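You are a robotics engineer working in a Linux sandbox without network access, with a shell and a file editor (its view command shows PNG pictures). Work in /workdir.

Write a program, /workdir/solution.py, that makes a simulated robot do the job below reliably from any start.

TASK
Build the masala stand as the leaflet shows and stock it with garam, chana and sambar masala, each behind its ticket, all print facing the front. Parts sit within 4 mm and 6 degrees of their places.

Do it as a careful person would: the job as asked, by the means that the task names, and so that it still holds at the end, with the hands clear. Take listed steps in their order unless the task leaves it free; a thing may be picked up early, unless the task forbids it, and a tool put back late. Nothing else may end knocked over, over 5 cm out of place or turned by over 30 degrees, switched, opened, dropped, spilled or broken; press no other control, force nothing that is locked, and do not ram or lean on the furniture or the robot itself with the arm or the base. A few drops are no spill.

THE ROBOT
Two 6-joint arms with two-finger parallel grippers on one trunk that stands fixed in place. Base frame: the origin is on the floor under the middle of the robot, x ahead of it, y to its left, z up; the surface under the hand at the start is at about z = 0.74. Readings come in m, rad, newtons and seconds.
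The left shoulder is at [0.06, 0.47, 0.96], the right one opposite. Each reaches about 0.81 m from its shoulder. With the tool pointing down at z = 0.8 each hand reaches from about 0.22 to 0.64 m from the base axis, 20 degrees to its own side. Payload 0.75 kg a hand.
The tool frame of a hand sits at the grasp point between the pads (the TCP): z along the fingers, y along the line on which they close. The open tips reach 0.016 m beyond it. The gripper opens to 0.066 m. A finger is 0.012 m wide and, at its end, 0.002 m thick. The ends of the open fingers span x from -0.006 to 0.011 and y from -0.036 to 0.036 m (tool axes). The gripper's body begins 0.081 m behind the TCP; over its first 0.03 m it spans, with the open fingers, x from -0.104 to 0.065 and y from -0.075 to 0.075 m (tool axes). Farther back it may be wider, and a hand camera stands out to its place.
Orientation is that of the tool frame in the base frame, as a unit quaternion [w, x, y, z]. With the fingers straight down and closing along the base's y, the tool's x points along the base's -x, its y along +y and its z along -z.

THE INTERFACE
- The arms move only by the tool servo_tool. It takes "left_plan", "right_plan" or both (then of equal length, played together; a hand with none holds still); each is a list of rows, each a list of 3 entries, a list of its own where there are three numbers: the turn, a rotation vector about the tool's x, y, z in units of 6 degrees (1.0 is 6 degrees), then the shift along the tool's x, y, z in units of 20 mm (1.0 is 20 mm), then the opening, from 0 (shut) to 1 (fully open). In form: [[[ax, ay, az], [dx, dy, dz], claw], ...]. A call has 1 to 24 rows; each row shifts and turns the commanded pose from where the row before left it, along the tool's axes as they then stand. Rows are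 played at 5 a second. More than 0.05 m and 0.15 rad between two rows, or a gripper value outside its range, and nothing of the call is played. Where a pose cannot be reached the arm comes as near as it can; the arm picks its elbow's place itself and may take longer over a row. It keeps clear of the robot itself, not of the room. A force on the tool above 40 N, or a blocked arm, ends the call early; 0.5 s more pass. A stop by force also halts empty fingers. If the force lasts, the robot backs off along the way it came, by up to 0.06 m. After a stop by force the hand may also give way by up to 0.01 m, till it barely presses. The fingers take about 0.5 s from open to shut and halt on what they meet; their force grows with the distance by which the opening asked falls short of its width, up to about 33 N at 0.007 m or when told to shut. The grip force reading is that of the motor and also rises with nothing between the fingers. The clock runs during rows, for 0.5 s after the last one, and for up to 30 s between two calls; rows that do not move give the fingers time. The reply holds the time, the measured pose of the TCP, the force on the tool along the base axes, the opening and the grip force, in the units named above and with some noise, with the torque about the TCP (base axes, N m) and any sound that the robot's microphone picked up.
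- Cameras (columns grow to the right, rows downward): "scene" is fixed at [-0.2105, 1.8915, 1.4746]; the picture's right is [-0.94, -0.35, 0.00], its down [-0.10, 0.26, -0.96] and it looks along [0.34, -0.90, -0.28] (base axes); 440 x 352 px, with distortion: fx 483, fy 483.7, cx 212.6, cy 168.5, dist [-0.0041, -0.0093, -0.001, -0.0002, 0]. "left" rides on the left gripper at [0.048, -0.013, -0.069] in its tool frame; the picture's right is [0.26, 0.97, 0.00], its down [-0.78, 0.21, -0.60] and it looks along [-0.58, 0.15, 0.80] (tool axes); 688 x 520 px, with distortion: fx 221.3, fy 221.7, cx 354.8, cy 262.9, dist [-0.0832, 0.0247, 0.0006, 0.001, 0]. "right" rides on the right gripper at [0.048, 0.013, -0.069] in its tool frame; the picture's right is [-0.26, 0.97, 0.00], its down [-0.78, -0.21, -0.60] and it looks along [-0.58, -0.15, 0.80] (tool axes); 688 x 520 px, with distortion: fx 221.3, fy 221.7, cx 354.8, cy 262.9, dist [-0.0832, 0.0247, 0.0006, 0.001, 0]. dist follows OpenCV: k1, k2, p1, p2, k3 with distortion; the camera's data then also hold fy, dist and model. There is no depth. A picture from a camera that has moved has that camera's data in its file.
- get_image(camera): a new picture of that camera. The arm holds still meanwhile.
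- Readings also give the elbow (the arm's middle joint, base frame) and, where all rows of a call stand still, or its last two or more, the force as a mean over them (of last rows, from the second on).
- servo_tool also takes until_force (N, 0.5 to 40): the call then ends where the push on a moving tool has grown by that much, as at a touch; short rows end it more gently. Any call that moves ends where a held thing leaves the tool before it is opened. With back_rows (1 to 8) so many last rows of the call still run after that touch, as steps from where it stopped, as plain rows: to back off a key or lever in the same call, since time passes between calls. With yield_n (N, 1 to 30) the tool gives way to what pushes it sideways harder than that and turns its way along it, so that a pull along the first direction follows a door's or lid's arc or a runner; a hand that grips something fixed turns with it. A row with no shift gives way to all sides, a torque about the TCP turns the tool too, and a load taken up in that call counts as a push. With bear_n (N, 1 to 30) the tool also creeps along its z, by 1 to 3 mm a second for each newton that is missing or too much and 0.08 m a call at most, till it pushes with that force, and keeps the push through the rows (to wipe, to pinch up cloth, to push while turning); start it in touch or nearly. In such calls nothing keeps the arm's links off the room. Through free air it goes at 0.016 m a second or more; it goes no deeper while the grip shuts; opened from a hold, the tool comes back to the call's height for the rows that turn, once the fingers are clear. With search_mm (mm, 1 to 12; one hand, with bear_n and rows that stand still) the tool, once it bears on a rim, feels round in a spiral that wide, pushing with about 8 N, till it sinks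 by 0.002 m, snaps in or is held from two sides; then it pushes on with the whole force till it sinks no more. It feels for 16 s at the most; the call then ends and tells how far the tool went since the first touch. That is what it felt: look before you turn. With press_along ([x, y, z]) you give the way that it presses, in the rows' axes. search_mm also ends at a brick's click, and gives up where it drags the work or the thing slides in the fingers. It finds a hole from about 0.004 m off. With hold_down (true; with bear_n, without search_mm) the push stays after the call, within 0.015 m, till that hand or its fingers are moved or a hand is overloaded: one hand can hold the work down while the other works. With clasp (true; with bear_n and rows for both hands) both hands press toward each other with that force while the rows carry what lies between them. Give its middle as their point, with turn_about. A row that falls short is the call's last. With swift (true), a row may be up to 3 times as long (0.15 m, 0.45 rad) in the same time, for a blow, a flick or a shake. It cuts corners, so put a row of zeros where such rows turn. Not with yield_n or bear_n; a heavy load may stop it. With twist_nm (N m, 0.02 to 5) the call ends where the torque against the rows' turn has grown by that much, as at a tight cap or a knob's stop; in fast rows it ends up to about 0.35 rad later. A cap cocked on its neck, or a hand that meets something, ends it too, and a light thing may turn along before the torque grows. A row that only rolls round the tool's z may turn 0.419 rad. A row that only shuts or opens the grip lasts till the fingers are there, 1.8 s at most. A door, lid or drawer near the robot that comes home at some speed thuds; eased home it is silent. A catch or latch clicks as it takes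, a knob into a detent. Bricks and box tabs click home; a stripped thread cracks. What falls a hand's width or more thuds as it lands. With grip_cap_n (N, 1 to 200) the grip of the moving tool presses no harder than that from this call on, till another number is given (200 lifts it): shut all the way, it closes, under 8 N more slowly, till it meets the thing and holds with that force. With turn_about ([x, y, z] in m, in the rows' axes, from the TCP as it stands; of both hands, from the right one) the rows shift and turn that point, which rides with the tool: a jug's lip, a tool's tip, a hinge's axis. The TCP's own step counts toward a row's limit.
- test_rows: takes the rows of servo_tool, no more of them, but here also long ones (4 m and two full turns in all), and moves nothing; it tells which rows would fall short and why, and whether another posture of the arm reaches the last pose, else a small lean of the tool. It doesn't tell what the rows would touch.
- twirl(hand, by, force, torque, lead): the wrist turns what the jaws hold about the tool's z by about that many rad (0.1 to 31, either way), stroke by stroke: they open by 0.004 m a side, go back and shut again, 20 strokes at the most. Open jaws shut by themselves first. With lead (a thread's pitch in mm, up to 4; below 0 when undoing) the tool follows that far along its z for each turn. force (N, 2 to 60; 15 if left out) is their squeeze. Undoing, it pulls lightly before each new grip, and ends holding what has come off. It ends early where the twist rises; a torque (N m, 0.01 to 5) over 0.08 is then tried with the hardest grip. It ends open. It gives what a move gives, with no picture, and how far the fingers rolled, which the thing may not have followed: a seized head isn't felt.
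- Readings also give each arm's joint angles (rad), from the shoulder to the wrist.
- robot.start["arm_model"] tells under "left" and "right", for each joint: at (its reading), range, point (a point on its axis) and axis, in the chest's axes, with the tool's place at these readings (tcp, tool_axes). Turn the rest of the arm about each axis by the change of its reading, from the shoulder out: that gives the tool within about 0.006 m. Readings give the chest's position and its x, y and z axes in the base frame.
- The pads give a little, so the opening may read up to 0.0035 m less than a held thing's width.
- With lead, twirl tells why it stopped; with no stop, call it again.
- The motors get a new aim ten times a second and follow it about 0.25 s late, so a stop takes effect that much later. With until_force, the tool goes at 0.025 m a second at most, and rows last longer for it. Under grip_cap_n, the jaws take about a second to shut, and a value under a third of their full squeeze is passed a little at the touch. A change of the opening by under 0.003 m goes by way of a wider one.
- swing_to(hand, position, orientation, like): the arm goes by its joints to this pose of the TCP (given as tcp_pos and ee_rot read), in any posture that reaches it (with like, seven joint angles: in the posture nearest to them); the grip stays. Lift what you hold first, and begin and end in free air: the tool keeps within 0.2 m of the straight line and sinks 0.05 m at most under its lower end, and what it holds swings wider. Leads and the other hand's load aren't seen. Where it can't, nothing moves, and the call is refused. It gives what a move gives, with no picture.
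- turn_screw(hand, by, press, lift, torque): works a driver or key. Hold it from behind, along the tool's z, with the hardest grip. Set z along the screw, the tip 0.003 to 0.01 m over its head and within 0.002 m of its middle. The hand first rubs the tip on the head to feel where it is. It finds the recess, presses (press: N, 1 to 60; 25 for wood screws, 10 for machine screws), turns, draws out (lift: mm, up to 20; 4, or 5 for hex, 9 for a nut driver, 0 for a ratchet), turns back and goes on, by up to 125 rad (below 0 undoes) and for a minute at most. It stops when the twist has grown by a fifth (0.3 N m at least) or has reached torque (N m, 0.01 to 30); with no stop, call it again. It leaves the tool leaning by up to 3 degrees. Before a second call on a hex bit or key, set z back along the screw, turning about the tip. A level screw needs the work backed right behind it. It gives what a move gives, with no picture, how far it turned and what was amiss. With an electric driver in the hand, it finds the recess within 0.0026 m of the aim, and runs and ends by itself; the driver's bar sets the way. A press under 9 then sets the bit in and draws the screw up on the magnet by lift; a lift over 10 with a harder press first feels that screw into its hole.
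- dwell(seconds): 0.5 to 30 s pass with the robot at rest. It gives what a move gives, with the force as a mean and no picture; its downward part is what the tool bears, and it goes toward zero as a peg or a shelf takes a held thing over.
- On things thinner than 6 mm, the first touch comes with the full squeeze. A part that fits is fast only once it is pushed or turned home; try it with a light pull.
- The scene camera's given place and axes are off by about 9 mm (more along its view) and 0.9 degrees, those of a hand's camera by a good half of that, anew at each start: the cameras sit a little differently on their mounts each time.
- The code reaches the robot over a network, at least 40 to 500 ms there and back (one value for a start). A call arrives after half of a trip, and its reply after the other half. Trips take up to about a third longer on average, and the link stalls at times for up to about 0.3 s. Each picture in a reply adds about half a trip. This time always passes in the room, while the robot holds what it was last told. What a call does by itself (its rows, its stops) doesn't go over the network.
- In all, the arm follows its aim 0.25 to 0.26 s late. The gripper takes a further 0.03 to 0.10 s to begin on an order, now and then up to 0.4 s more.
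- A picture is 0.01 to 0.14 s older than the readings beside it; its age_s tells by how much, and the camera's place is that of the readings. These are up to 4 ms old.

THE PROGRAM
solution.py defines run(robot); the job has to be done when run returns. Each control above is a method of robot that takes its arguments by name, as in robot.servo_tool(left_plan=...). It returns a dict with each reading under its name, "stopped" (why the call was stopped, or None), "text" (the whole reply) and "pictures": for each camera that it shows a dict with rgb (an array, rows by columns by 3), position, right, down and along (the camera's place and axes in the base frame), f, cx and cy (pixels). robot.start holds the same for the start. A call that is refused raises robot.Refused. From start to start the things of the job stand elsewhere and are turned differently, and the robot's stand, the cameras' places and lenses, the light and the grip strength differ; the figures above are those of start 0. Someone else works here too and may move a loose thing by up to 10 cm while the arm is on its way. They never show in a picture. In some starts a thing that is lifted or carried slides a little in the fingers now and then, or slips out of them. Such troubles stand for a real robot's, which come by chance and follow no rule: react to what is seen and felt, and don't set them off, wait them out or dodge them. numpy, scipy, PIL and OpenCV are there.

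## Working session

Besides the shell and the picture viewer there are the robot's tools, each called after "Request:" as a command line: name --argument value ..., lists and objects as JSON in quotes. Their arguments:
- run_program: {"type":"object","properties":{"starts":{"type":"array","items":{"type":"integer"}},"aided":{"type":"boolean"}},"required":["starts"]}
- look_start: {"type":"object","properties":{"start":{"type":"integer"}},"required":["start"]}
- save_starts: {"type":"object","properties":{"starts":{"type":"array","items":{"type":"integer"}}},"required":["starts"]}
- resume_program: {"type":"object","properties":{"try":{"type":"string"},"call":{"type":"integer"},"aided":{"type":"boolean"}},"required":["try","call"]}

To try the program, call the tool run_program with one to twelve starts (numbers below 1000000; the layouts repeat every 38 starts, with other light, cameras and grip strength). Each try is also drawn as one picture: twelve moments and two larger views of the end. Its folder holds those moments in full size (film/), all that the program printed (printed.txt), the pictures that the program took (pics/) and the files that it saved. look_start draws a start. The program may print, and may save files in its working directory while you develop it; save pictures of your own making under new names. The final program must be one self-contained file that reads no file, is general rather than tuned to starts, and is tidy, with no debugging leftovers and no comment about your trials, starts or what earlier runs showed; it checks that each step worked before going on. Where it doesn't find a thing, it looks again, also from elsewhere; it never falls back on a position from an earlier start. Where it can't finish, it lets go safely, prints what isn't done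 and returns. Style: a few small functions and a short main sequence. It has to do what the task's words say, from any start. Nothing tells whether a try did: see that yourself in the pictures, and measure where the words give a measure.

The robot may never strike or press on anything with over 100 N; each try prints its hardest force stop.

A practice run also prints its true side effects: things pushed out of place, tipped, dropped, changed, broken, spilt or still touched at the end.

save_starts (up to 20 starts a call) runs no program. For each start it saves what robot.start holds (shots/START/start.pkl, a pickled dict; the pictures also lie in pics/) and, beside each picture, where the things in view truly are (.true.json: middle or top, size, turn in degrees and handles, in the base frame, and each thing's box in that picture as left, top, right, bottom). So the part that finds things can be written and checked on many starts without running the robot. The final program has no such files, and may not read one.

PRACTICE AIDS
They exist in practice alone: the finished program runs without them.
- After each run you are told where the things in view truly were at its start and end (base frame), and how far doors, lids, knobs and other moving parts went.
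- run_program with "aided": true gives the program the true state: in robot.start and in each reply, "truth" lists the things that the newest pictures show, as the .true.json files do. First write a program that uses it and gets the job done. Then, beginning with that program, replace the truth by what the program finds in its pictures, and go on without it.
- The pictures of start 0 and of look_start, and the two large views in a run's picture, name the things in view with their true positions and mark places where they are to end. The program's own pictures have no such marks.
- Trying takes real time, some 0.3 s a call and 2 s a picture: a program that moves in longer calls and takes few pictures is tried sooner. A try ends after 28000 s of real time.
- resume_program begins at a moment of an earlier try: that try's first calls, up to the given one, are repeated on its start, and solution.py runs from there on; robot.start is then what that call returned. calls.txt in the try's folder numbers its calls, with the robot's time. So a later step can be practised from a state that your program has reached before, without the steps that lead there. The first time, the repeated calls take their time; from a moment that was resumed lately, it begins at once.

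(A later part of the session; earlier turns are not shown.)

```bash
cd /workdir; cat src/k_act.py src/m_job.py
```

```text
# ---------------------------------------------------------------- watching

ADRIFT = spread(2.5, 2.5, 0.5, 0.5)
IN_GRIP = np.r_[0.003, 0.0004, 0.003, np.array([0.2, 3, 0.2]) * DEG]
COARSE = (8, 6, 4, 3, 2, 1.5)


def landmarks_for(room, hands, doubtful=None):
    """The resting things near these hands, without one that is in doubt and what rides on it."""
    return [thing for thing in room.resting() if not thing.rides(doubtful)
            and any(np.linalg.norm((thing.pose - hand.pose @ hand.mount)[:3, 3]) < 0.6 for hand in hands)]


def align(room, views, spreads, landmarks):
    """Fits the cameras and the named things to the pictures, while the landmarks stay put."""
    hits = adjust(views, dict.fromkeys(landmarks, FIXED) | spreads, room.scene(), COARSE, ADRIFT)
    for view in views:
        view.drift, view.slack = view.camera @ inv(view.arm.camera_pose(view.q)), np.zeros(6)
    return hits


def second_guess(room, thing, views, freedom, reach):
    """Keeps the pose of a thing unless a wider search finds one that fits clearly better; returns how well it fits."""
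    others = scan(thing, views, room.scene(), reach, reach / 8, np.arange(-24, 25, 3) * DEG, 5)[:2]
    return best_fit(thing, views, room.scene(), [(thing.pose, FIXED, 0.16 / (1 + len(views)) + 0.03)] + [(pose, freedom, 0) for pose in others])


def squared(shape, local):
    """The pose of a part in the hand, once the pads have brought it into their middle."""
    axis = np.abs(local[1, :3]).argmax()
    normal = local[:3, axis] * np.sign(local[1, axis])
    local = PAD @ from_vector(np.r_[0, 0, 0, Rotation.align_vectors([(0, 1, 0)], [normal])[0].as_rotvec()]) @ inv(PAD) @ local
    return shift(y=-apply(local, shape.middle)[1]) @ local


def observe(room, hands, spreads=None, landmarks=None):
    """Takes a picture with each hand, and fits the hands, their loads and the named things to them."""
    views = [hand.look() for hand in hands]
    loads = [hand.held for hand in hands if hand.held]
    for thing in loads:
        thing.local = squared(thing.shape, thing.local)
    hits = align(room, views, dict.fromkeys(loads, IN_GRIP) | (spreads or {}), landmarks or landmarks_for(room, hands))
    note("observe", views=views, room=room, hits=hits)
    for thing in loads:
        before = thing.local
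        fit = second_guess(room, thing, views, IN_GRIP, 0.016)
        note("slid", before=before, thing=thing, fit=fit)
    return hits


def leeway(thing):
    """What may have shifted about a part that rests somewhere."""
    if not thing.carrier:
        return {thing: ON_TABLE}
    return {thing: IN_RACK} | leeway(thing.carrier)


def check_place(room, hands, thing):
    """Looks whether a resting part, or what it rests in, is still where it was."""
    lowest, before = thing.lowest, thing.pose
    observe(room, hands, leeway(thing))
    fit = second_guess(room, lowest, [hand.view for hand in hands], ON_TABLE, 0.024)
    note(f"place {thing.name} {fit:.2f}", error=to_vector(inv(before) @ thing.pose))
    if fit < 0.42:
        raise Trouble(f"the {lowest.name} is not where it was", lowest)
    if np.linalg.norm(thing.pose[:3, 3] - before[:3, 3]) > 0.008:
        raise Trouble(f"the {lowest.name} has shifted")


def look_over(room, thing, doubtful):
    """Pictures of a thing's place from above; things near it that have been nudged are fitted anew."""
    place = np.r_[apply(thing.pose, thing.shape.middle)[:2], TABLE + 0.03]
    views = [view for hand in room.hands if not hand.held for view in views_of(room, hand, place, 10)]
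    for other, hits in align(room, views, {}, [other for other in room.resting() if not other.rides(doubtful)]).items():
        if not other.carrier and len(hits) > 100 and gap_from(apply(inv(other.pose), place[None]), other.shape, 1) < 0.15:
            second_guess(room, other, views, ON_TABLE, 0.024)
    return views


def find_again(room, thing):
    """Looks for a thing that has been moved or has fallen."""
    views, before = look_over(room, thing, thing), thing.pose
    stood = not thing.carrier and np.allclose(thing.pose[2, 2:], (1, TABLE), atol=0.001)
    found = stood and thing.name in KINDS and relocate(thing, views, room.things) or thing.shape in PINCHES and trace(thing, views, room.resting())
    note(f"relocated {thing.name} {found} on {thing.carrier and thing.carrier.name} tilt {np.arccos(thing.pose[2, 2].clip(-1, 1)) / DEG:.0f}", error=to_vector(inv(before) @ thing.pose), views_all=views)
    if not found:
        raise Trouble(f"the {thing.name} is not to be seen", thing)
    if stood and thing.shape in PRINTS and thing.pose[2, 2] > 0.9:
        read_print(room, thing, views)


def send_witness(room, hand, lowest):
    """Sends the other hand to where its camera sees the held part go down to this pose."""
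    thing, other = hand.held, room.other(hand)
    low = Thing(thing.name, thing.shape, shift(z=0.01) @ lowest)
    later = [Thing("hand", *solid) for solid in hand.solids(hand.solve(low.pose @ thing.grasp), hand.width)]
    scene = [each for each in room.things if each is not thing] + later
    around = Obstacles(room.fixtures + room.things + later + hand.body())
    score, q = vantage(other, low, scene, around, lambda *sight: min(clearness(*sight), 2.5))
    note(f"witness {score:.2f}")
    if q is not other.q:
        room.travel(other, q)


# ---------------------------------------------------------------- handling parts

HAND_ROOM = Shape(brick(170, 170, 1))


def firmest(thing):
    """The hardest that a part may be squeezed, by one hand or by both together."""
    return 26 if thing.shape is BOX else FULL_SQUEEZE


def take(hand, thing, squeeze):
    """Shuts the fingers on a part, which they bring into their middle."""
    hand.grip(0, squeeze)
    local = inv(hand.pose) @ thing.pose
    if abs(hand.width + 0.001 - span(thing.shape, inv(local))) > 0.003:
        raise Trouble(f"the fingers did not close on the {thing.name} (opening {hand.width / MM:.0f} mm)", thing)
    thing.carrier, thing.local, hand.held = hand, squared(thing.shape, local), thing


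def climb(room, hand, tool, load, least):
    """How far above this tool pose the hand gets its load clear of what is around, as far as it can reach up."""
    around = room.obstacles(hand, [load[0]], alone=True)
    rise = least
    while rise < 0.16 and not around.clear([(load[0].shape, shift(z=rise) @ tool @ load[1])], 0.025) \
            and np.isfinite(hand.strain(shift(z=rise + 0.01) @ tool, 0.5)):
        rise += 0.01
    return rise


def reach_for(room, hand, thing, grasp, opening):
    """Brings the open fingers around a resting part."""
    hand.grip(opening)
    room.travel(hand, hand.solve(thing.pose @ grasp @ BACK_OFF))
    check_place(room, [hand], thing)
    for back in (0.03, 0.022, 0):
        hand.glide(thing.pose @ grasp @ shift(z=-back), 0.008)
    check_place(room, [hand], thing)
    if np.linalg.norm((inv(thing.pose @ grasp) @ hand.pose)[:3, 3]) > 0.002:
        hand.glide(thing.pose @ grasp)
    note("at grasp", error=to_vector(inv(thing.pose @ grasp) @ hand.pose))


def ease_out(hand, rack):
    """Draws a ticket out of its slot, swaying it and leaning it toward the rack's middle so that it does not jam."""
    start = hand.held.pose
    lean = -(inv(start) @ rack.pose)[1, 3] / 0.04 / 0.095
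    poses = [start @ shift(0, 0.0015 * (-1) ** (k // 2), z) @ turn(0, lean * (z + 0.003)) for k, z in enumerate(np.linspace(0, 0.014, 12))]
    hand.follow(hand.solve(inv(hand.drift) @ np.array(poses) @ hand.held.grasp), free=False)


def came_along(room, hand, rack, hung):
    """Whether wood shows in place of the table just where the rack would be if it hung on the held part."""
    observe(room, [hand], landmarks=landmarks_for(room, [hand], rack))
    view, line = hand.view, np.linspace(-0.9, 0.9, 15)
    eye = view.camera[:3, 3]
    rays = apply(hand.held.pose @ hung, block(line, line, [1]) / MM * rack.shape.high) - eye
    ground = eye + rays * (TABLE - eye[2]) / rays[:, 2:].clip(None, -0.01)
    wood = sample(view.coloured("wood"), view.project(ground))[view.visible(ground, room.scene())]
    note(f"rack {wood.sum() / (len(wood) + 10):.2f} {len(wood)}")
    return wood.sum() > 0.36 * (len(wood) + 10)


def pick(room, hand, thing, station, grasp):
    """Takes up a resting part. If its rack comes along, both are put back."""
    opening, rack = station.access(hand, grasp).opening, thing.carrier
    reach_for(room, hand, thing, grasp, opening)
    if abs(grasp[1, 2]) > 0.5:
        hand.glide(shift(z=-0.011 if thing.shape is TICKET else -0.003) @ thing.pose @ grasp, 0.003, free=False)
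    thing.homes.append(copy.copy(thing))
    take(hand, thing, firmest(thing))
    low, rise = hand.pose, climb(room, hand, hand.pose, (thing, thing.local), station.rise)
    hung = rack and inv(thing.pose) @ rack.pose
    racked = rack and rack.name in RACKED and hung[2, 2] > 0.9
    if racked and thing.shape is TICKET:
        ease_out(hand, rack)
    hand.glide(shift(z=rise) @ low)
    if racked and came_along(room, hand, rack, hung):
        hand.glide(shift(z=0.002) @ low, 0.005, free=False)
        let_go(room, hand, opening, rack)
        thing.local = thing.homes[-1].local
        raise Trouble(f"the {rack.name} came along", rack)


def swing(room, box, hand, grasp, way):
    """Pinches one end of a box lightly, and slides it round on the table."""
    reach_for(room, hand, box, grasp, FULL_WIDTH)
    hand.grip(0, 10)
    note("hooked", error=to_vector(inv(box.pose @ grasp) @ hand.pose))
    hand.follow(hand.solve(inv(hand.drift) @ box.pose @ way[1:] @ grasp), free=False)
    note("swung", error=to_vector(inv(box.pose @ way[-1] @ grasp) @ hand.pose))
    box.local = box.pose @ way[-1]
    hand.grip(FULL_WIDTH)
    hand.glide(hand.pose @ BACK_OFF)
    find_again(room, box)


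def carry(room, hand, station):
    thing = hand.held
    tool = station.pose @ thing.grasp
    room.travel(hand, hand.solve(shift(z=climb(room, hand, tool, (thing, thing.local), station.rise)) @ tool))


def let_go(room, hand, opening, carrier):
    thing = hand.held
    thing.put(thing.pose, carrier)
    hand.held = None
    hand.grip(opening)
    hand.glide(hand.pose @ BACK_OFF)


def set_down(room, hand, station):
    """Stands the held part on the table."""
    thing = hand.held
    opening = station.access(hand, thing.grasp, least=0.001).opening
    carry(room, hand, station)
    observe(room, [hand])
    hand.glide(shift(z=0.015) @ station.pose @ thing.grasp)
    hand.glide(shift(z=-0.004) @ station.pose @ thing.grasp, 0.005, free=False)
    note("down", error=to_vector(inv(station.pose) @ thing.pose))
    let_go(room, hand, opening, None)
    thing.local = planar(*place_of(thing.pose))
    observe(room, [hand], leeway(thing))
    note("set", error=to_vector(inv(station.pose) @ thing.pose))


def hand_over(room, giver, grasp):
    """Passes the held part to the other hand, which takes it in this grasp."""
    thing, taker = giver.held, room.other(giver)
    pose = meeting(room, thing, {giver: thing.grasp, taker: grasp})
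    room.travel(giver, giver.solve(pose @ thing.grasp))
    observe(room, [giver])
    taker.grip(span(thing.shape, grasp) + 0.024)
    room.travel(taker, taker.solve(thing.pose @ grasp @ BACK_OFF))
    for last in (BACK_OFF, np.eye(4), np.eye(4)):
        taker.glide(thing.pose @ grasp @ last)
        observe(room, [taker], landmarks=[thing])
        note("meet", error=to_vector(inv(thing.pose @ grasp @ last) @ taker.pose))
    giver.grip(0, firmest(thing) / 2)
    take(taker, thing, firmest(thing) / 2)
    giver.held = None
    giver.grip(giver.width + 0.025)
    taker.grip(0, firmest(thing))
    giver.glide(giver.pose @ BACK_OFF)


def bring(room, things, stations, loose=()):
    """Gets one of these parts into a hand that can set it on one of its stations, moving loose parts if need be; returns hand and station."""
    for _ in range(12):
        held = [thing for thing in things if thing.carrier in room.hands]
        best = cheapest(plan(room, thing, stations(thing), () if held else loose) for thing in held or things)
        note(f"plan {best.cost:.1f} " + best.thing.name + " " + "".join(hand.name[0] for hand, _ in best.chain) + "".join(" !" + thing.name for thing in best.blockers), chain=best.chain)
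        if not best.chain and not held:
            best = cheapest([best] + [plan_swing(room, thing, loose) for thing in things if thing.shape is BOX and not thing.carrier])
        if best.blockers:
            zones = [(HAND_ROOM, planar(*apply(tool, (0, 0, -back))[:2], 0)) for tool in best.tools for back in (0, 0.12, 0.24)]
            persist(room, park, best.blockers[0], zones)
        elif isinstance(best, Swing):
            swing(room, best.thing, best.hand, best.grasp, best.way)
        elif best.source:
            pick(room, best.chain[0][0], best.thing, best.source, best.chain[0][1])
        elif len(best.chain) > 1:
            hand_over(room, best.chain[0][0], best.chain[1][1])
        elif best.chain:
            return best.chain[0][0], best.target
        elif held and loose:
            park(room, held[0])
        else:
            break
    raise Stuck(f"no way is found to bring the {things[0].name}")


def park(room, thing, zones=(), loose=(), place=None):
    """Stands a part aside, off the zones, till it is due on the base at this place."""
    place = place_of(room.base.pose) if place is None else place
    set_down(room, *bring(room, [thing], lambda _: parking(room, thing, list(zones), place), loose))


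def pull(room, hand, wall, grasp, way):
    """Pinches a wall of the base and slides the base along the way, for as long as the grip holds and nothing is in the way."""
    base, opening, lag = room.base, wall[3] * MM + 0.02, np.zeros(3)
    hand.grip(opening)
    room.travel(hand, hand.solve(shift(z=0.05) @ base.pose @ grasp))
    check_place(room, [hand], base)
    hand.glide(shift(z=0.012) @ base.pose @ grasp)
    check_place(room, [hand], base)
    hand.glide(shift(z=-0.004) @ base.pose @ grasp, 0.004, free=False)
    hand.grip(0)
    for last, place in zip([place_of(base.pose), *way], [*way, way[-1]]):
        goal, start, before = planar(*place) @ grasp, hand.pose, base.pose
        places = np.array([place_of(before), place_of(planar(*place) @ inv(planar(*last)) @ before)])
        gaps = [base_gap(places, thing) for thing in room.things if thing is not base and not thing.carrier]
        if any(then < min(0, now - 0.001) for now, then in gaps):
            note("in the way")
            break
        stopped = hand.glide(shift(*lag) @ shift(z=-0.003) @ goal, 0.006, free=False)
        base.local = planar(*place_of(hand.pose @ inv(start) @ before))
        observe(room, [hand], leeway(base))
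        second_guess(room, base, [hand.view], ON_TABLE, 0.024)
        lag = (lag + 0.5 * (goal - base.pose @ grasp)[:3, 3] * (1, 1, 0)).clip(-0.025, 0.025)
        note("pulled", error=to_vector(inv(planar(*place)) @ base.pose))
        if stopped or hand.width < 0.006 or np.linalg.norm((hand.pose - base.pose @ grasp)[:2, 3]) > 0.015:
            break
    hand.glide(hand.pose, free=False)
    hand.grip(opening)
    hand.glide(shift(z=0.05) @ hand.pose)
    find_again(room, base)


# ---------------------------------------------------------------- the job

def recover(room, thing):
    """Draws empty hands back from what they are near, and looks for a thing that has gone astray."""
    for hand in room.hands:
        if not hand.held and not room.obstacles(hand).clear(hand.solids(hand.q, hand.width), 0.02):
            if hand.opening == 0 and hand.width > 0.002:
                hand.grip(hand.width + 0.015)
            hand.glide(hand.pose @ BACK_OFF)
    if thing and thing.carrier not in room.hands:
        find_again(room, thing)


def persist(room, step, *arguments):
    """Does a step, and starts it over after a fresh look when something goes wrong."""
    trouble = None
    for _ in range(5):
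        try:
            if trouble:
                recover(room, trouble.thing)
            return step(room, *arguments)
        except Trouble as newest:
            note("TROUBLE " + str(newest))
            trouble = newest
    raise Stuck(trouble)


def attempt(room, step, *arguments):
    """Does a step if it can be done; otherwise frees the hands and returns why not."""
    try:
        persist(room, step, *arguments)
    except Stuck as reason:
        note("TROUBLE STUCK " + str(reason))
        free_hands(room)
        return reason


def free_hands(room):
    """Stands aside what the hands still hold, or at least lays it down."""
    for hand in room.hands:
        try:
            if hand.held:
                persist(room, park, hand.held)
        except Stuck:
            if hand.held:
                persist(room, lay_down, hand)


def lay_down(room, hand):
    """Lowers the held part onto whatever is below it."""
    if thing := hand.held:
        hand.glide(shift(z=TABLE - bounds(thing.shape, thing.pose)[0][2]) @ hand.pose, free=False, until_force=10)
        let_go(room, hand, hand.width + 0.015, None)
        raise Trouble(f"the {thing.name} was laid down", thing)


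def place_base(room):
    """Draws the base to where the arms reach all its seats, clearing its way first."""
    for _ in range(6):
        choice = stretch_at(room, place_of(room.base.pose)) > EASY_REACH + 0.015 and choose_pull(room)
        note(f"stretch {stretch_at(room, place_of(room.base.pose))[0]:.3f}")
        if not choice:
            return
        hand, wall, grasp, way, loose = choice
        note(f"pull {hand.name} {wall} to {way[-1].round(3).tolist()} {stretch_at(room, way[-1])[0]:.3f} {[thing.name for thing in loose]}")
        for thing in loose:
            persist(room, park, thing, [(BASE, planar(*place)) for place in way[::-3]], (), way[-1])
        pull(room, hand, wall, grasp, way)


def prepare(room):
    """Brings the base within reach, and stands nearer those boxes that could not be fetched past the stocked stand."""
    attempt(room, place_base)
    for box in [thing for thing in room.loose() if thing.shape is BOX]:
        later, goals = foresee(room, box, place_of(room.base.pose))
        if not plan(later, box, goals).chain and not plan_swing(later, box).hand:
            note("gather")
            attempt(room, park, box, (), room.loose())


def do_step(room, step):
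    """Fills the seats of one step, the farthest first; returns why some are still empty."""
    reasons = []
    for seat in sorted(step, key=lambda seat: -farthest(room, seat, place_of(room.base.pose)[None])[0]):
        if not seat.part:
            note("seat", seat=seat)
            reasons.append(attempt(room, fill, seat))
    return any(reasons) and max(reasons, key=bool)


def build(room):
    """Does the leaflet's steps in order. A step that fails is tried once more after making room for it."""
    for step in room.steps:
        if do_step(room, step):
            prepare(room)
            if reason := do_step(room, step):
                raise reason


def withdraw(room):
    try:
        free_hands(room)
        for hand in room.hands:
            persist(room, Room.rest, hand)
    except (Stuck, room.hands[0].robot.Refused) as reason:
        print(f"The hands are not clear: {reason}.")


def run(robot):
    room = Room(robot)
    note("start", room=room)
    try:
        persist(room, survey)
        prepare(room)
        build(room)
        persist(room, inspect)
        build(room)
    except (Stuck, robot.Refused) as reason:
        missing = [seat.name for step in room.steps for seat in step if not seat.part]
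        print(f"Stopped because {reason}. Not in place: {', '.join(missing)}.")
    withdraw(room)
```

```bash
cd /workdir; cat src/a_geometry.py src/b_shapes.py src/c_arm.py
```

```text
import collections
import copy
import functools
import itertools

import cv2
import numpy as np
from scipy import ndimage
from scipy.spatial import ConvexHull
from scipy.spatial.distance import cdist
from scipy.spatial.transform import Rotation

MM = 0.001
DEG = np.pi / 180
TABLE = 0.74


class Trouble(Exception):
    """A step could not be done, perhaps because a thing is not where it was thought to be."""

    def __init__(self, text, thing=None):
        super().__init__(text)
        self.thing = thing


class Stuck(Exception):
    """A step could not be done, and starting it over as things stand would not help."""


# ---------------------------------------------------------------- poses

def shift(x=0.0, y=0.0, z=0.0):
    pose = np.eye(4)
    pose[:3, 3] = x, y, z
    return pose


def turn(axis, angle):
    pose = np.eye(4)
    i, j = (axis + 1) % 3, (axis + 2) % 3
    pose[i, i] = pose[j, j] = np.cos(angle)
    pose[j, i] = np.sin(angle)
    pose[i, j] = -pose[j, i]
    return pose


def planar(x, y, yaw, z=TABLE):
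    return shift(x, y, z) @ turn(2, yaw)


def yaw_of(pose):
    return np.arctan2(pose[1, 0], pose[0, 0])


def place_of(pose):
    return np.r_[pose[:2, 3], yaw_of(pose)]


def from_vector(v):
    """The pose given by a shift and a rotation vector."""
    pose = shift(*v[:3])
    pose[:3, :3] = cv2.Rodrigues(np.array(v[3:], float))[0]
    return pose


def to_vector(pose):
    return np.r_[pose[:3, 3], Rotation.from_matrix(pose[:3, :3]).as_rotvec()]


inv = np.linalg.inv


def apply(pose, points):
    return np.asarray(points) @ pose[:3, :3].T + pose[:3, 3]


def twist_map(pose):
    """Turns a small motion in the axes of a pose into one in the room's axes."""
    rot = pose[:3, :3]
    return np.block([[rot, np.cross(pose[:3, 3], rot, axis=0)], [np.zeros((3, 3)), rot]])


def between(start, end, step=0.02, angle=0.1):
    """Poses along the straight way from start to end, without the start."""
    move = to_vector(inv(start) @ end)
    count = int(max(np.linalg.norm(move[:3]) / step, np.linalg.norm(move[3:]) / angle)) + 1
    return [start @ from_vector(move * (i + 1) / count) for i in range(count)]


def aim(x, y, z, heading=0, tilt=0, spin=0):
    """A tool pose: fingers down, then tilted toward the heading (degrees)."""
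    return planar(x, y, heading * DEG, z) @ turn(1, (180 - tilt) * DEG) @ turn(2, spin * DEG)


# ---------------------------------------------------------------- shapes

class Shape:
    """A solid made of convex pieces."""

    def __init__(self, *pieces):
        self.pieces = pieces
        self.corners = np.concatenate(pieces)
        self.low, self.high = self.corners.min(0), self.corners.max(0)
        self.planes = [np.unique(ConvexHull(piece).equations.round(6) + 0.0, axis=0) for piece in pieces]
        most = max(map(len, self.planes))
        self.faces = np.array([np.resize(planes, (most, 4)) for planes in self.planes], np.float32)

    @property
    def middle(self):
        return (self.low + self.high) / 2

    def edges(self):
        """Points along the outer edges, and the way that the edge runs at each."""
        points, ways = [], []
        for k, (piece, planes) in enumerate(zip(self.pieces, self.planes)):
            on = np.abs(piece @ planes[:, :3].T + planes[:, 3]) < 0.01 * MM
            for i, j in zip(*np.nonzero(np.triu(on.astype(int) @ on.T >= 2, 1))):
                way = piece[j] - piece[i]
                count = int(np.linalg.norm(way) / EDGE_STEP) + 1
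                along = piece[i] + np.outer((np.arange(count) + 0.5) / count, way)
                along = along[(np.delete(self.gaps(along), k, axis=1) > 0.1 * MM).all(1)]
                points += list(along)
                ways += [way / np.linalg.norm(way)] * len(along)
        return np.array(points), np.array(ways)

    def gaps(self, points):
        """How far each point lies outside each piece."""
        return (self.faces[..., :3] @ points.T + self.faces[..., 3:]).max(1).T

    def hides(self, eye, points):
        """Which of the points the solid hides from the eye."""
        if not len(points) or (np.maximum(eye, points.max(0)) < self.low).any() or (np.minimum(eye, points.min(0)) > self.high).any():
            return np.zeros(len(points), bool)
        rays = (points - eye).astype(np.float32)
        outside = (self.faces @ np.append(eye, 1).astype(np.float32))[..., None] + 1e-5
        rate = self.faces[..., :3] @ rays.T + 1e-12
        meet = -outside / rate
        enter = np.where(rate < 0, meet, 0).max(1).clip(0)
        leave = np.where(rate > 0, meet, 1).min(1)
        return (enter < np.minimum(leave, 1 - 0.4 * MM / np.linalg.norm(rays, axis=1))).any(0)


def span(shape, grasp):
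    """How wide a part is between the pads."""
    return (shape.high - shape.low)[np.abs(grasp[:3, 1]).argmax()]


def block(xs, ys, zs):
    """The corners of a block, from its extents in mm."""
    return np.array(list(itertools.product(xs, ys, zs)), float) * MM


def brick(width, depth, height, x=0, y=0, z=0):
    return block((x - width / 2, x + width / 2), (y - depth / 2, y + depth / 2), (z, z + height))


def prism(ys, *outline):
    """The corners of a plate, from its outline in x and z, in mm."""
    return np.array([(x, y, z) for x, z in outline for y in ys]) * MM


def base_pieces():
    """The stepped base: x to the right as seen from its front, y to its back."""
    rims = [(-90, -31, 30), (-31, 27, 55), (27, 97.6, 80)]
    trays = [(-90, -76, 30), (-76, -31, 22), (-31, -18, 55), (-18, 27, 47), (27, 40, 80), (40, 84, 72), (84, 97.6, 80)]
    slots = [(-90, -85, 30), (-85, 87, 12), (87, 97.6, 80)]
    cuts = [-160] + [x + side for x in SLOTS for side in (-3.4, 3.4)] + [160]
    profiles = [rims] + [slots, trays] * 3 + [slots, rims]
    pieces = [block(xs, (y0, y1), (0, top)) for xs, steps in zip(zip(cuts, cuts[1:]), profiles) for y0, y1, top in steps]
    pieces += [block(xs, (97.6, 112.4), (0, 80)) for xs in ((-160, -122.4), (-107.6, 107.6), (122.4, 160))]
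    return pieces + [block((-160, 160), (112.4, 122), (0, 80)), block((-160, 160), (-122, -90), (0, 16))]


def rail_pieces():
    cuts = [-156] + [x + side for x in LANES.values() for side in (-30.8, 30.8)] + [156]
    bars = [block((-156, 156), ys, (0, 20)) for ys in ((-12, -2.5), (2.5, 12))]
    return bars + [block(xs, (-2.5, 2.5), (0, top)) for xs, top in zip(zip(cuts, cuts[1:]), itertools.cycle((20, 8)))]


EDGE_STEP = 2.5 * MM
SLOTS = (-138, -46, 46, 138)
LANES = {"garam": -92, "chana": 0, "sambar": 92}
BASE = Shape(*base_pieces())
DIVIDER = Shape(prism((-3, 3), (-85, 0), (85, 0), (85, 112), (59, 112), (-75, 60), (-85, 50)))
RAIL = Shape(*rail_pieces())
TICKET = Shape(brick(60, 4, 42))
BOX = Shape(brick(80, 38, 110))
POST = Shape(np.r_[brick(14, 14, 180, z=2.5), brick(9, 9, 185)])
SIGN = Shape(brick(306, 24, 70))
DIVIDER_RACK, TICKET_RACK, POST_RACK = Shape(brick(140, 190, 22)), Shape(brick(85, 110, 20)), Shape(brick(55, 100, 40))
TABLE_TOP = Shape(brick(680, 1250, 1, z=-1))
DECK = Shape(brick(400, 1220, 70, x=-20, z=30), *[brick(200, 200, 140, x=60, y=y, z=100) for y in (-470, 470)])
LEAFLET = Shape(prism((-210, 210), (0, 0), (111, 275), (150, 0)))


class Thing:
    """Something in the room, perhaps riding on a carrier. Its origin is the middle of its underside."""

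    def __init__(self, name, shape, pose, carrier=None):
        self.name, self.shape, self.carrier, self.local = name, shape, carrier, pose
        self.homes = []

    @property
    def pose(self):
        return self.carrier.pose @ self.local if self.carrier else self.local

    @property
    def pivot(self):
        """The frame in which it would slide and turn: that of the pads if a hand holds it, else a level one."""
        return self.grasp @ PAD if isinstance(self.carrier, Arm) else inv(self.pose) @ shift(*self.pose[:3, 3])

    def put(self, pose, carrier):
        self.carrier, self.local = carrier, inv(carrier.pose) @ pose if carrier else pose

    @property
    def grasp(self):
        """While it is held: the tool's pose on it."""
        return inv(self.local)

    @property
    def lowest(self):
        return self.carrier.lowest if isinstance(self.carrier, Thing) else self

    def rides(self, other):
        return self is other or isinstance(self.carrier, Thing) and self.carrier.rides(other)

    def group(self, things):
        """Itself and those of the things that ride on it."""
        return [self] + [other for other in things if other.rides(self) and other is not self]


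# ---------------------------------------------------------------- arms

JOINT_LOW = np.array([-3.0, -1.75, 0.38, -3.0, 0.12, -3.0])
JOINT_HIGH = np.array([3.0, 1.2, 3.0, 3.0, 2.13, 3.0])
JOINT_SPARE = np.array([0.1, 0.08, 0.2, 0.12, 0.1, 0.12])
UPPER_ARM, ELBOW_BEND = np.hypot(0.06, 0.3), np.arctan2(0.06, 0.3)
FOREARM, HAND = 0.3, 0.2
# What the readings miss: joint zeros, shoulder place, flex of shoulder, elbow and wrist, camera mount.
ERROR_SPREAD = np.r_[[0.05] * 6, 0.004, 0.004, 0.002, 0.0005, 0.001, 0.003, [0.001] * 3, [0.002] * 3]


def weight_torques(q):
    """Roughly what the arm's own weight puts on each joint."""
    q = q.T
    rise = q[1] + q[2]
    wrist = 0.7 * (np.cos(rise) * np.cos(q[3]) * np.sin(q[4]) + np.sin(rise) * np.cos(q[4]))
    elbow = 3.7 * np.sin(rise) + wrist
    pitch = 0.7 * (np.cos(rise) * np.sin(q[4]) + np.sin(rise) * np.cos(q[3]) * np.cos(q[4]))
    return np.array([0 * rise, elbow + 6.2 * np.sin(q[1] + ELBOW_BEND), elbow, 0 * rise, pitch, 0 * rise]).T


class Arm:
    """The geometry of one arm, as its motors read it and as it truly is."""

    def __init__(self, name, side):
        self.name, self.side = name, side
        self.shoulder = np.array([0.06, 0.47 * side, 0.96])
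        self.given_mount = turn(2, -15 * side * DEG) @ shift(0.0493, 0, -0.0693) @ turn(1, -36.6 * DEG) @ turn(2, 90 * DEG)
        self.mount = self.given_mount
        self.errors = np.zeros(len(ERROR_SPREAD))
        self.white = np.ones(3, np.float32)

    def links(self, q):
        """Poses of the elbow, the wrist and the tool."""
        elbow = shift(*self.shoulder) @ turn(2, q[0]) @ turn(1, q[1]) @ shift(0.06, 0, 0.3)
        wrist = elbow @ turn(1, q[2]) @ shift(z=FOREARM)
        return elbow, wrist, wrist @ turn(2, q[3]) @ turn(1, q[4]) @ turn(2, q[5]) @ shift(z=HAND)

    def forward(self, q):
        return self.links(q)[2]

    def backward(self, pose):
        """The joint angles for one or many tool poses; out of reach, those of the stretched arm."""
        x, y, z = (pose[..., :3, 3] - HAND * pose[..., :3, 2] - self.shoulder).T
        cosine = (x * x + y * y + z * z - UPPER_ARM ** 2 - FOREARM ** 2) / (2 * UPPER_ARM * FOREARM)
        bend = np.arccos(np.clip(cosine, -1, 1))
        lift = np.arctan2(np.hypot(x, y), z) - np.arctan2(FOREARM * np.sin(bend), UPPER_ARM + FOREARM * np.cos(bend))
        waist = np.arctan2(y, x)
        cw, sw, cf, sf = np.cos(waist), np.sin(waist), np.cos(lift + bend), np.sin(lift + bend)
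        forearm = np.array([[cw * cf, sw * cf, -sf], [-sw, cw, 0 * sw], [cw * sf, sw * sf, cf]])
        m = np.einsum("ik...,jk...->ij...", forearm, pose[..., :3, :3].T)
        return np.array([waist, lift - ELBOW_BEND, bend + ELBOW_BEND, np.arctan2(m[1, 2], m[0, 2]),
                         np.arccos(np.clip(m[2, 2], -1, 1)), np.arctan2(m[2, 1], -m[2, 0])]).T

    def joint_errors(self, q, errors):
        return errors[:6] + np.array([0, errors[9], errors[10], 0, errors[11], 0]) * weight_torques(q)

    def true_pose(self, q, errors=None):
        errors = self.errors if errors is None else errors
        return shift(*errors[6:9]) @ self.forward(q + self.joint_errors(q, errors))

    def camera_pose(self, q, errors=None):
        errors = self.errors if errors is None else errors
        return self.true_pose(q, errors) @ self.mount @ from_vector(errors[12:])

    def solve(self, pose):
        """The joint readings at which the tool truly has this pose."""
        q = self.backward(shift(*-self.errors[6:9]) @ pose)
        return q - self.joint_errors(q - self.joint_errors(q, self.errors), self.errors)

    def strain(self, poses, spare=1.0):
        """How awkward each tool pose is for the arm; endless where the joints would have too little to spare."""
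        q = self.solve(poses)
        room = np.minimum(q - JOINT_LOW, JOINT_HIGH - q) - spare * JOINT_SPARE
        return np.where(room > 0, np.exp(-np.abs(room) / 0.2), np.inf).sum(-1)

    def strain_along(self, poses, spare=1.0):
        """The worst strain along a way of tool poses; endless where the wrist would have to flip between them."""
        poses = np.array(poses)
        jump = np.abs(np.diff(self.solve(poses), axis=0)).max((0, -1))
        return np.where(jump < 1.5, self.strain(poses, spare).max(0), np.inf)
```

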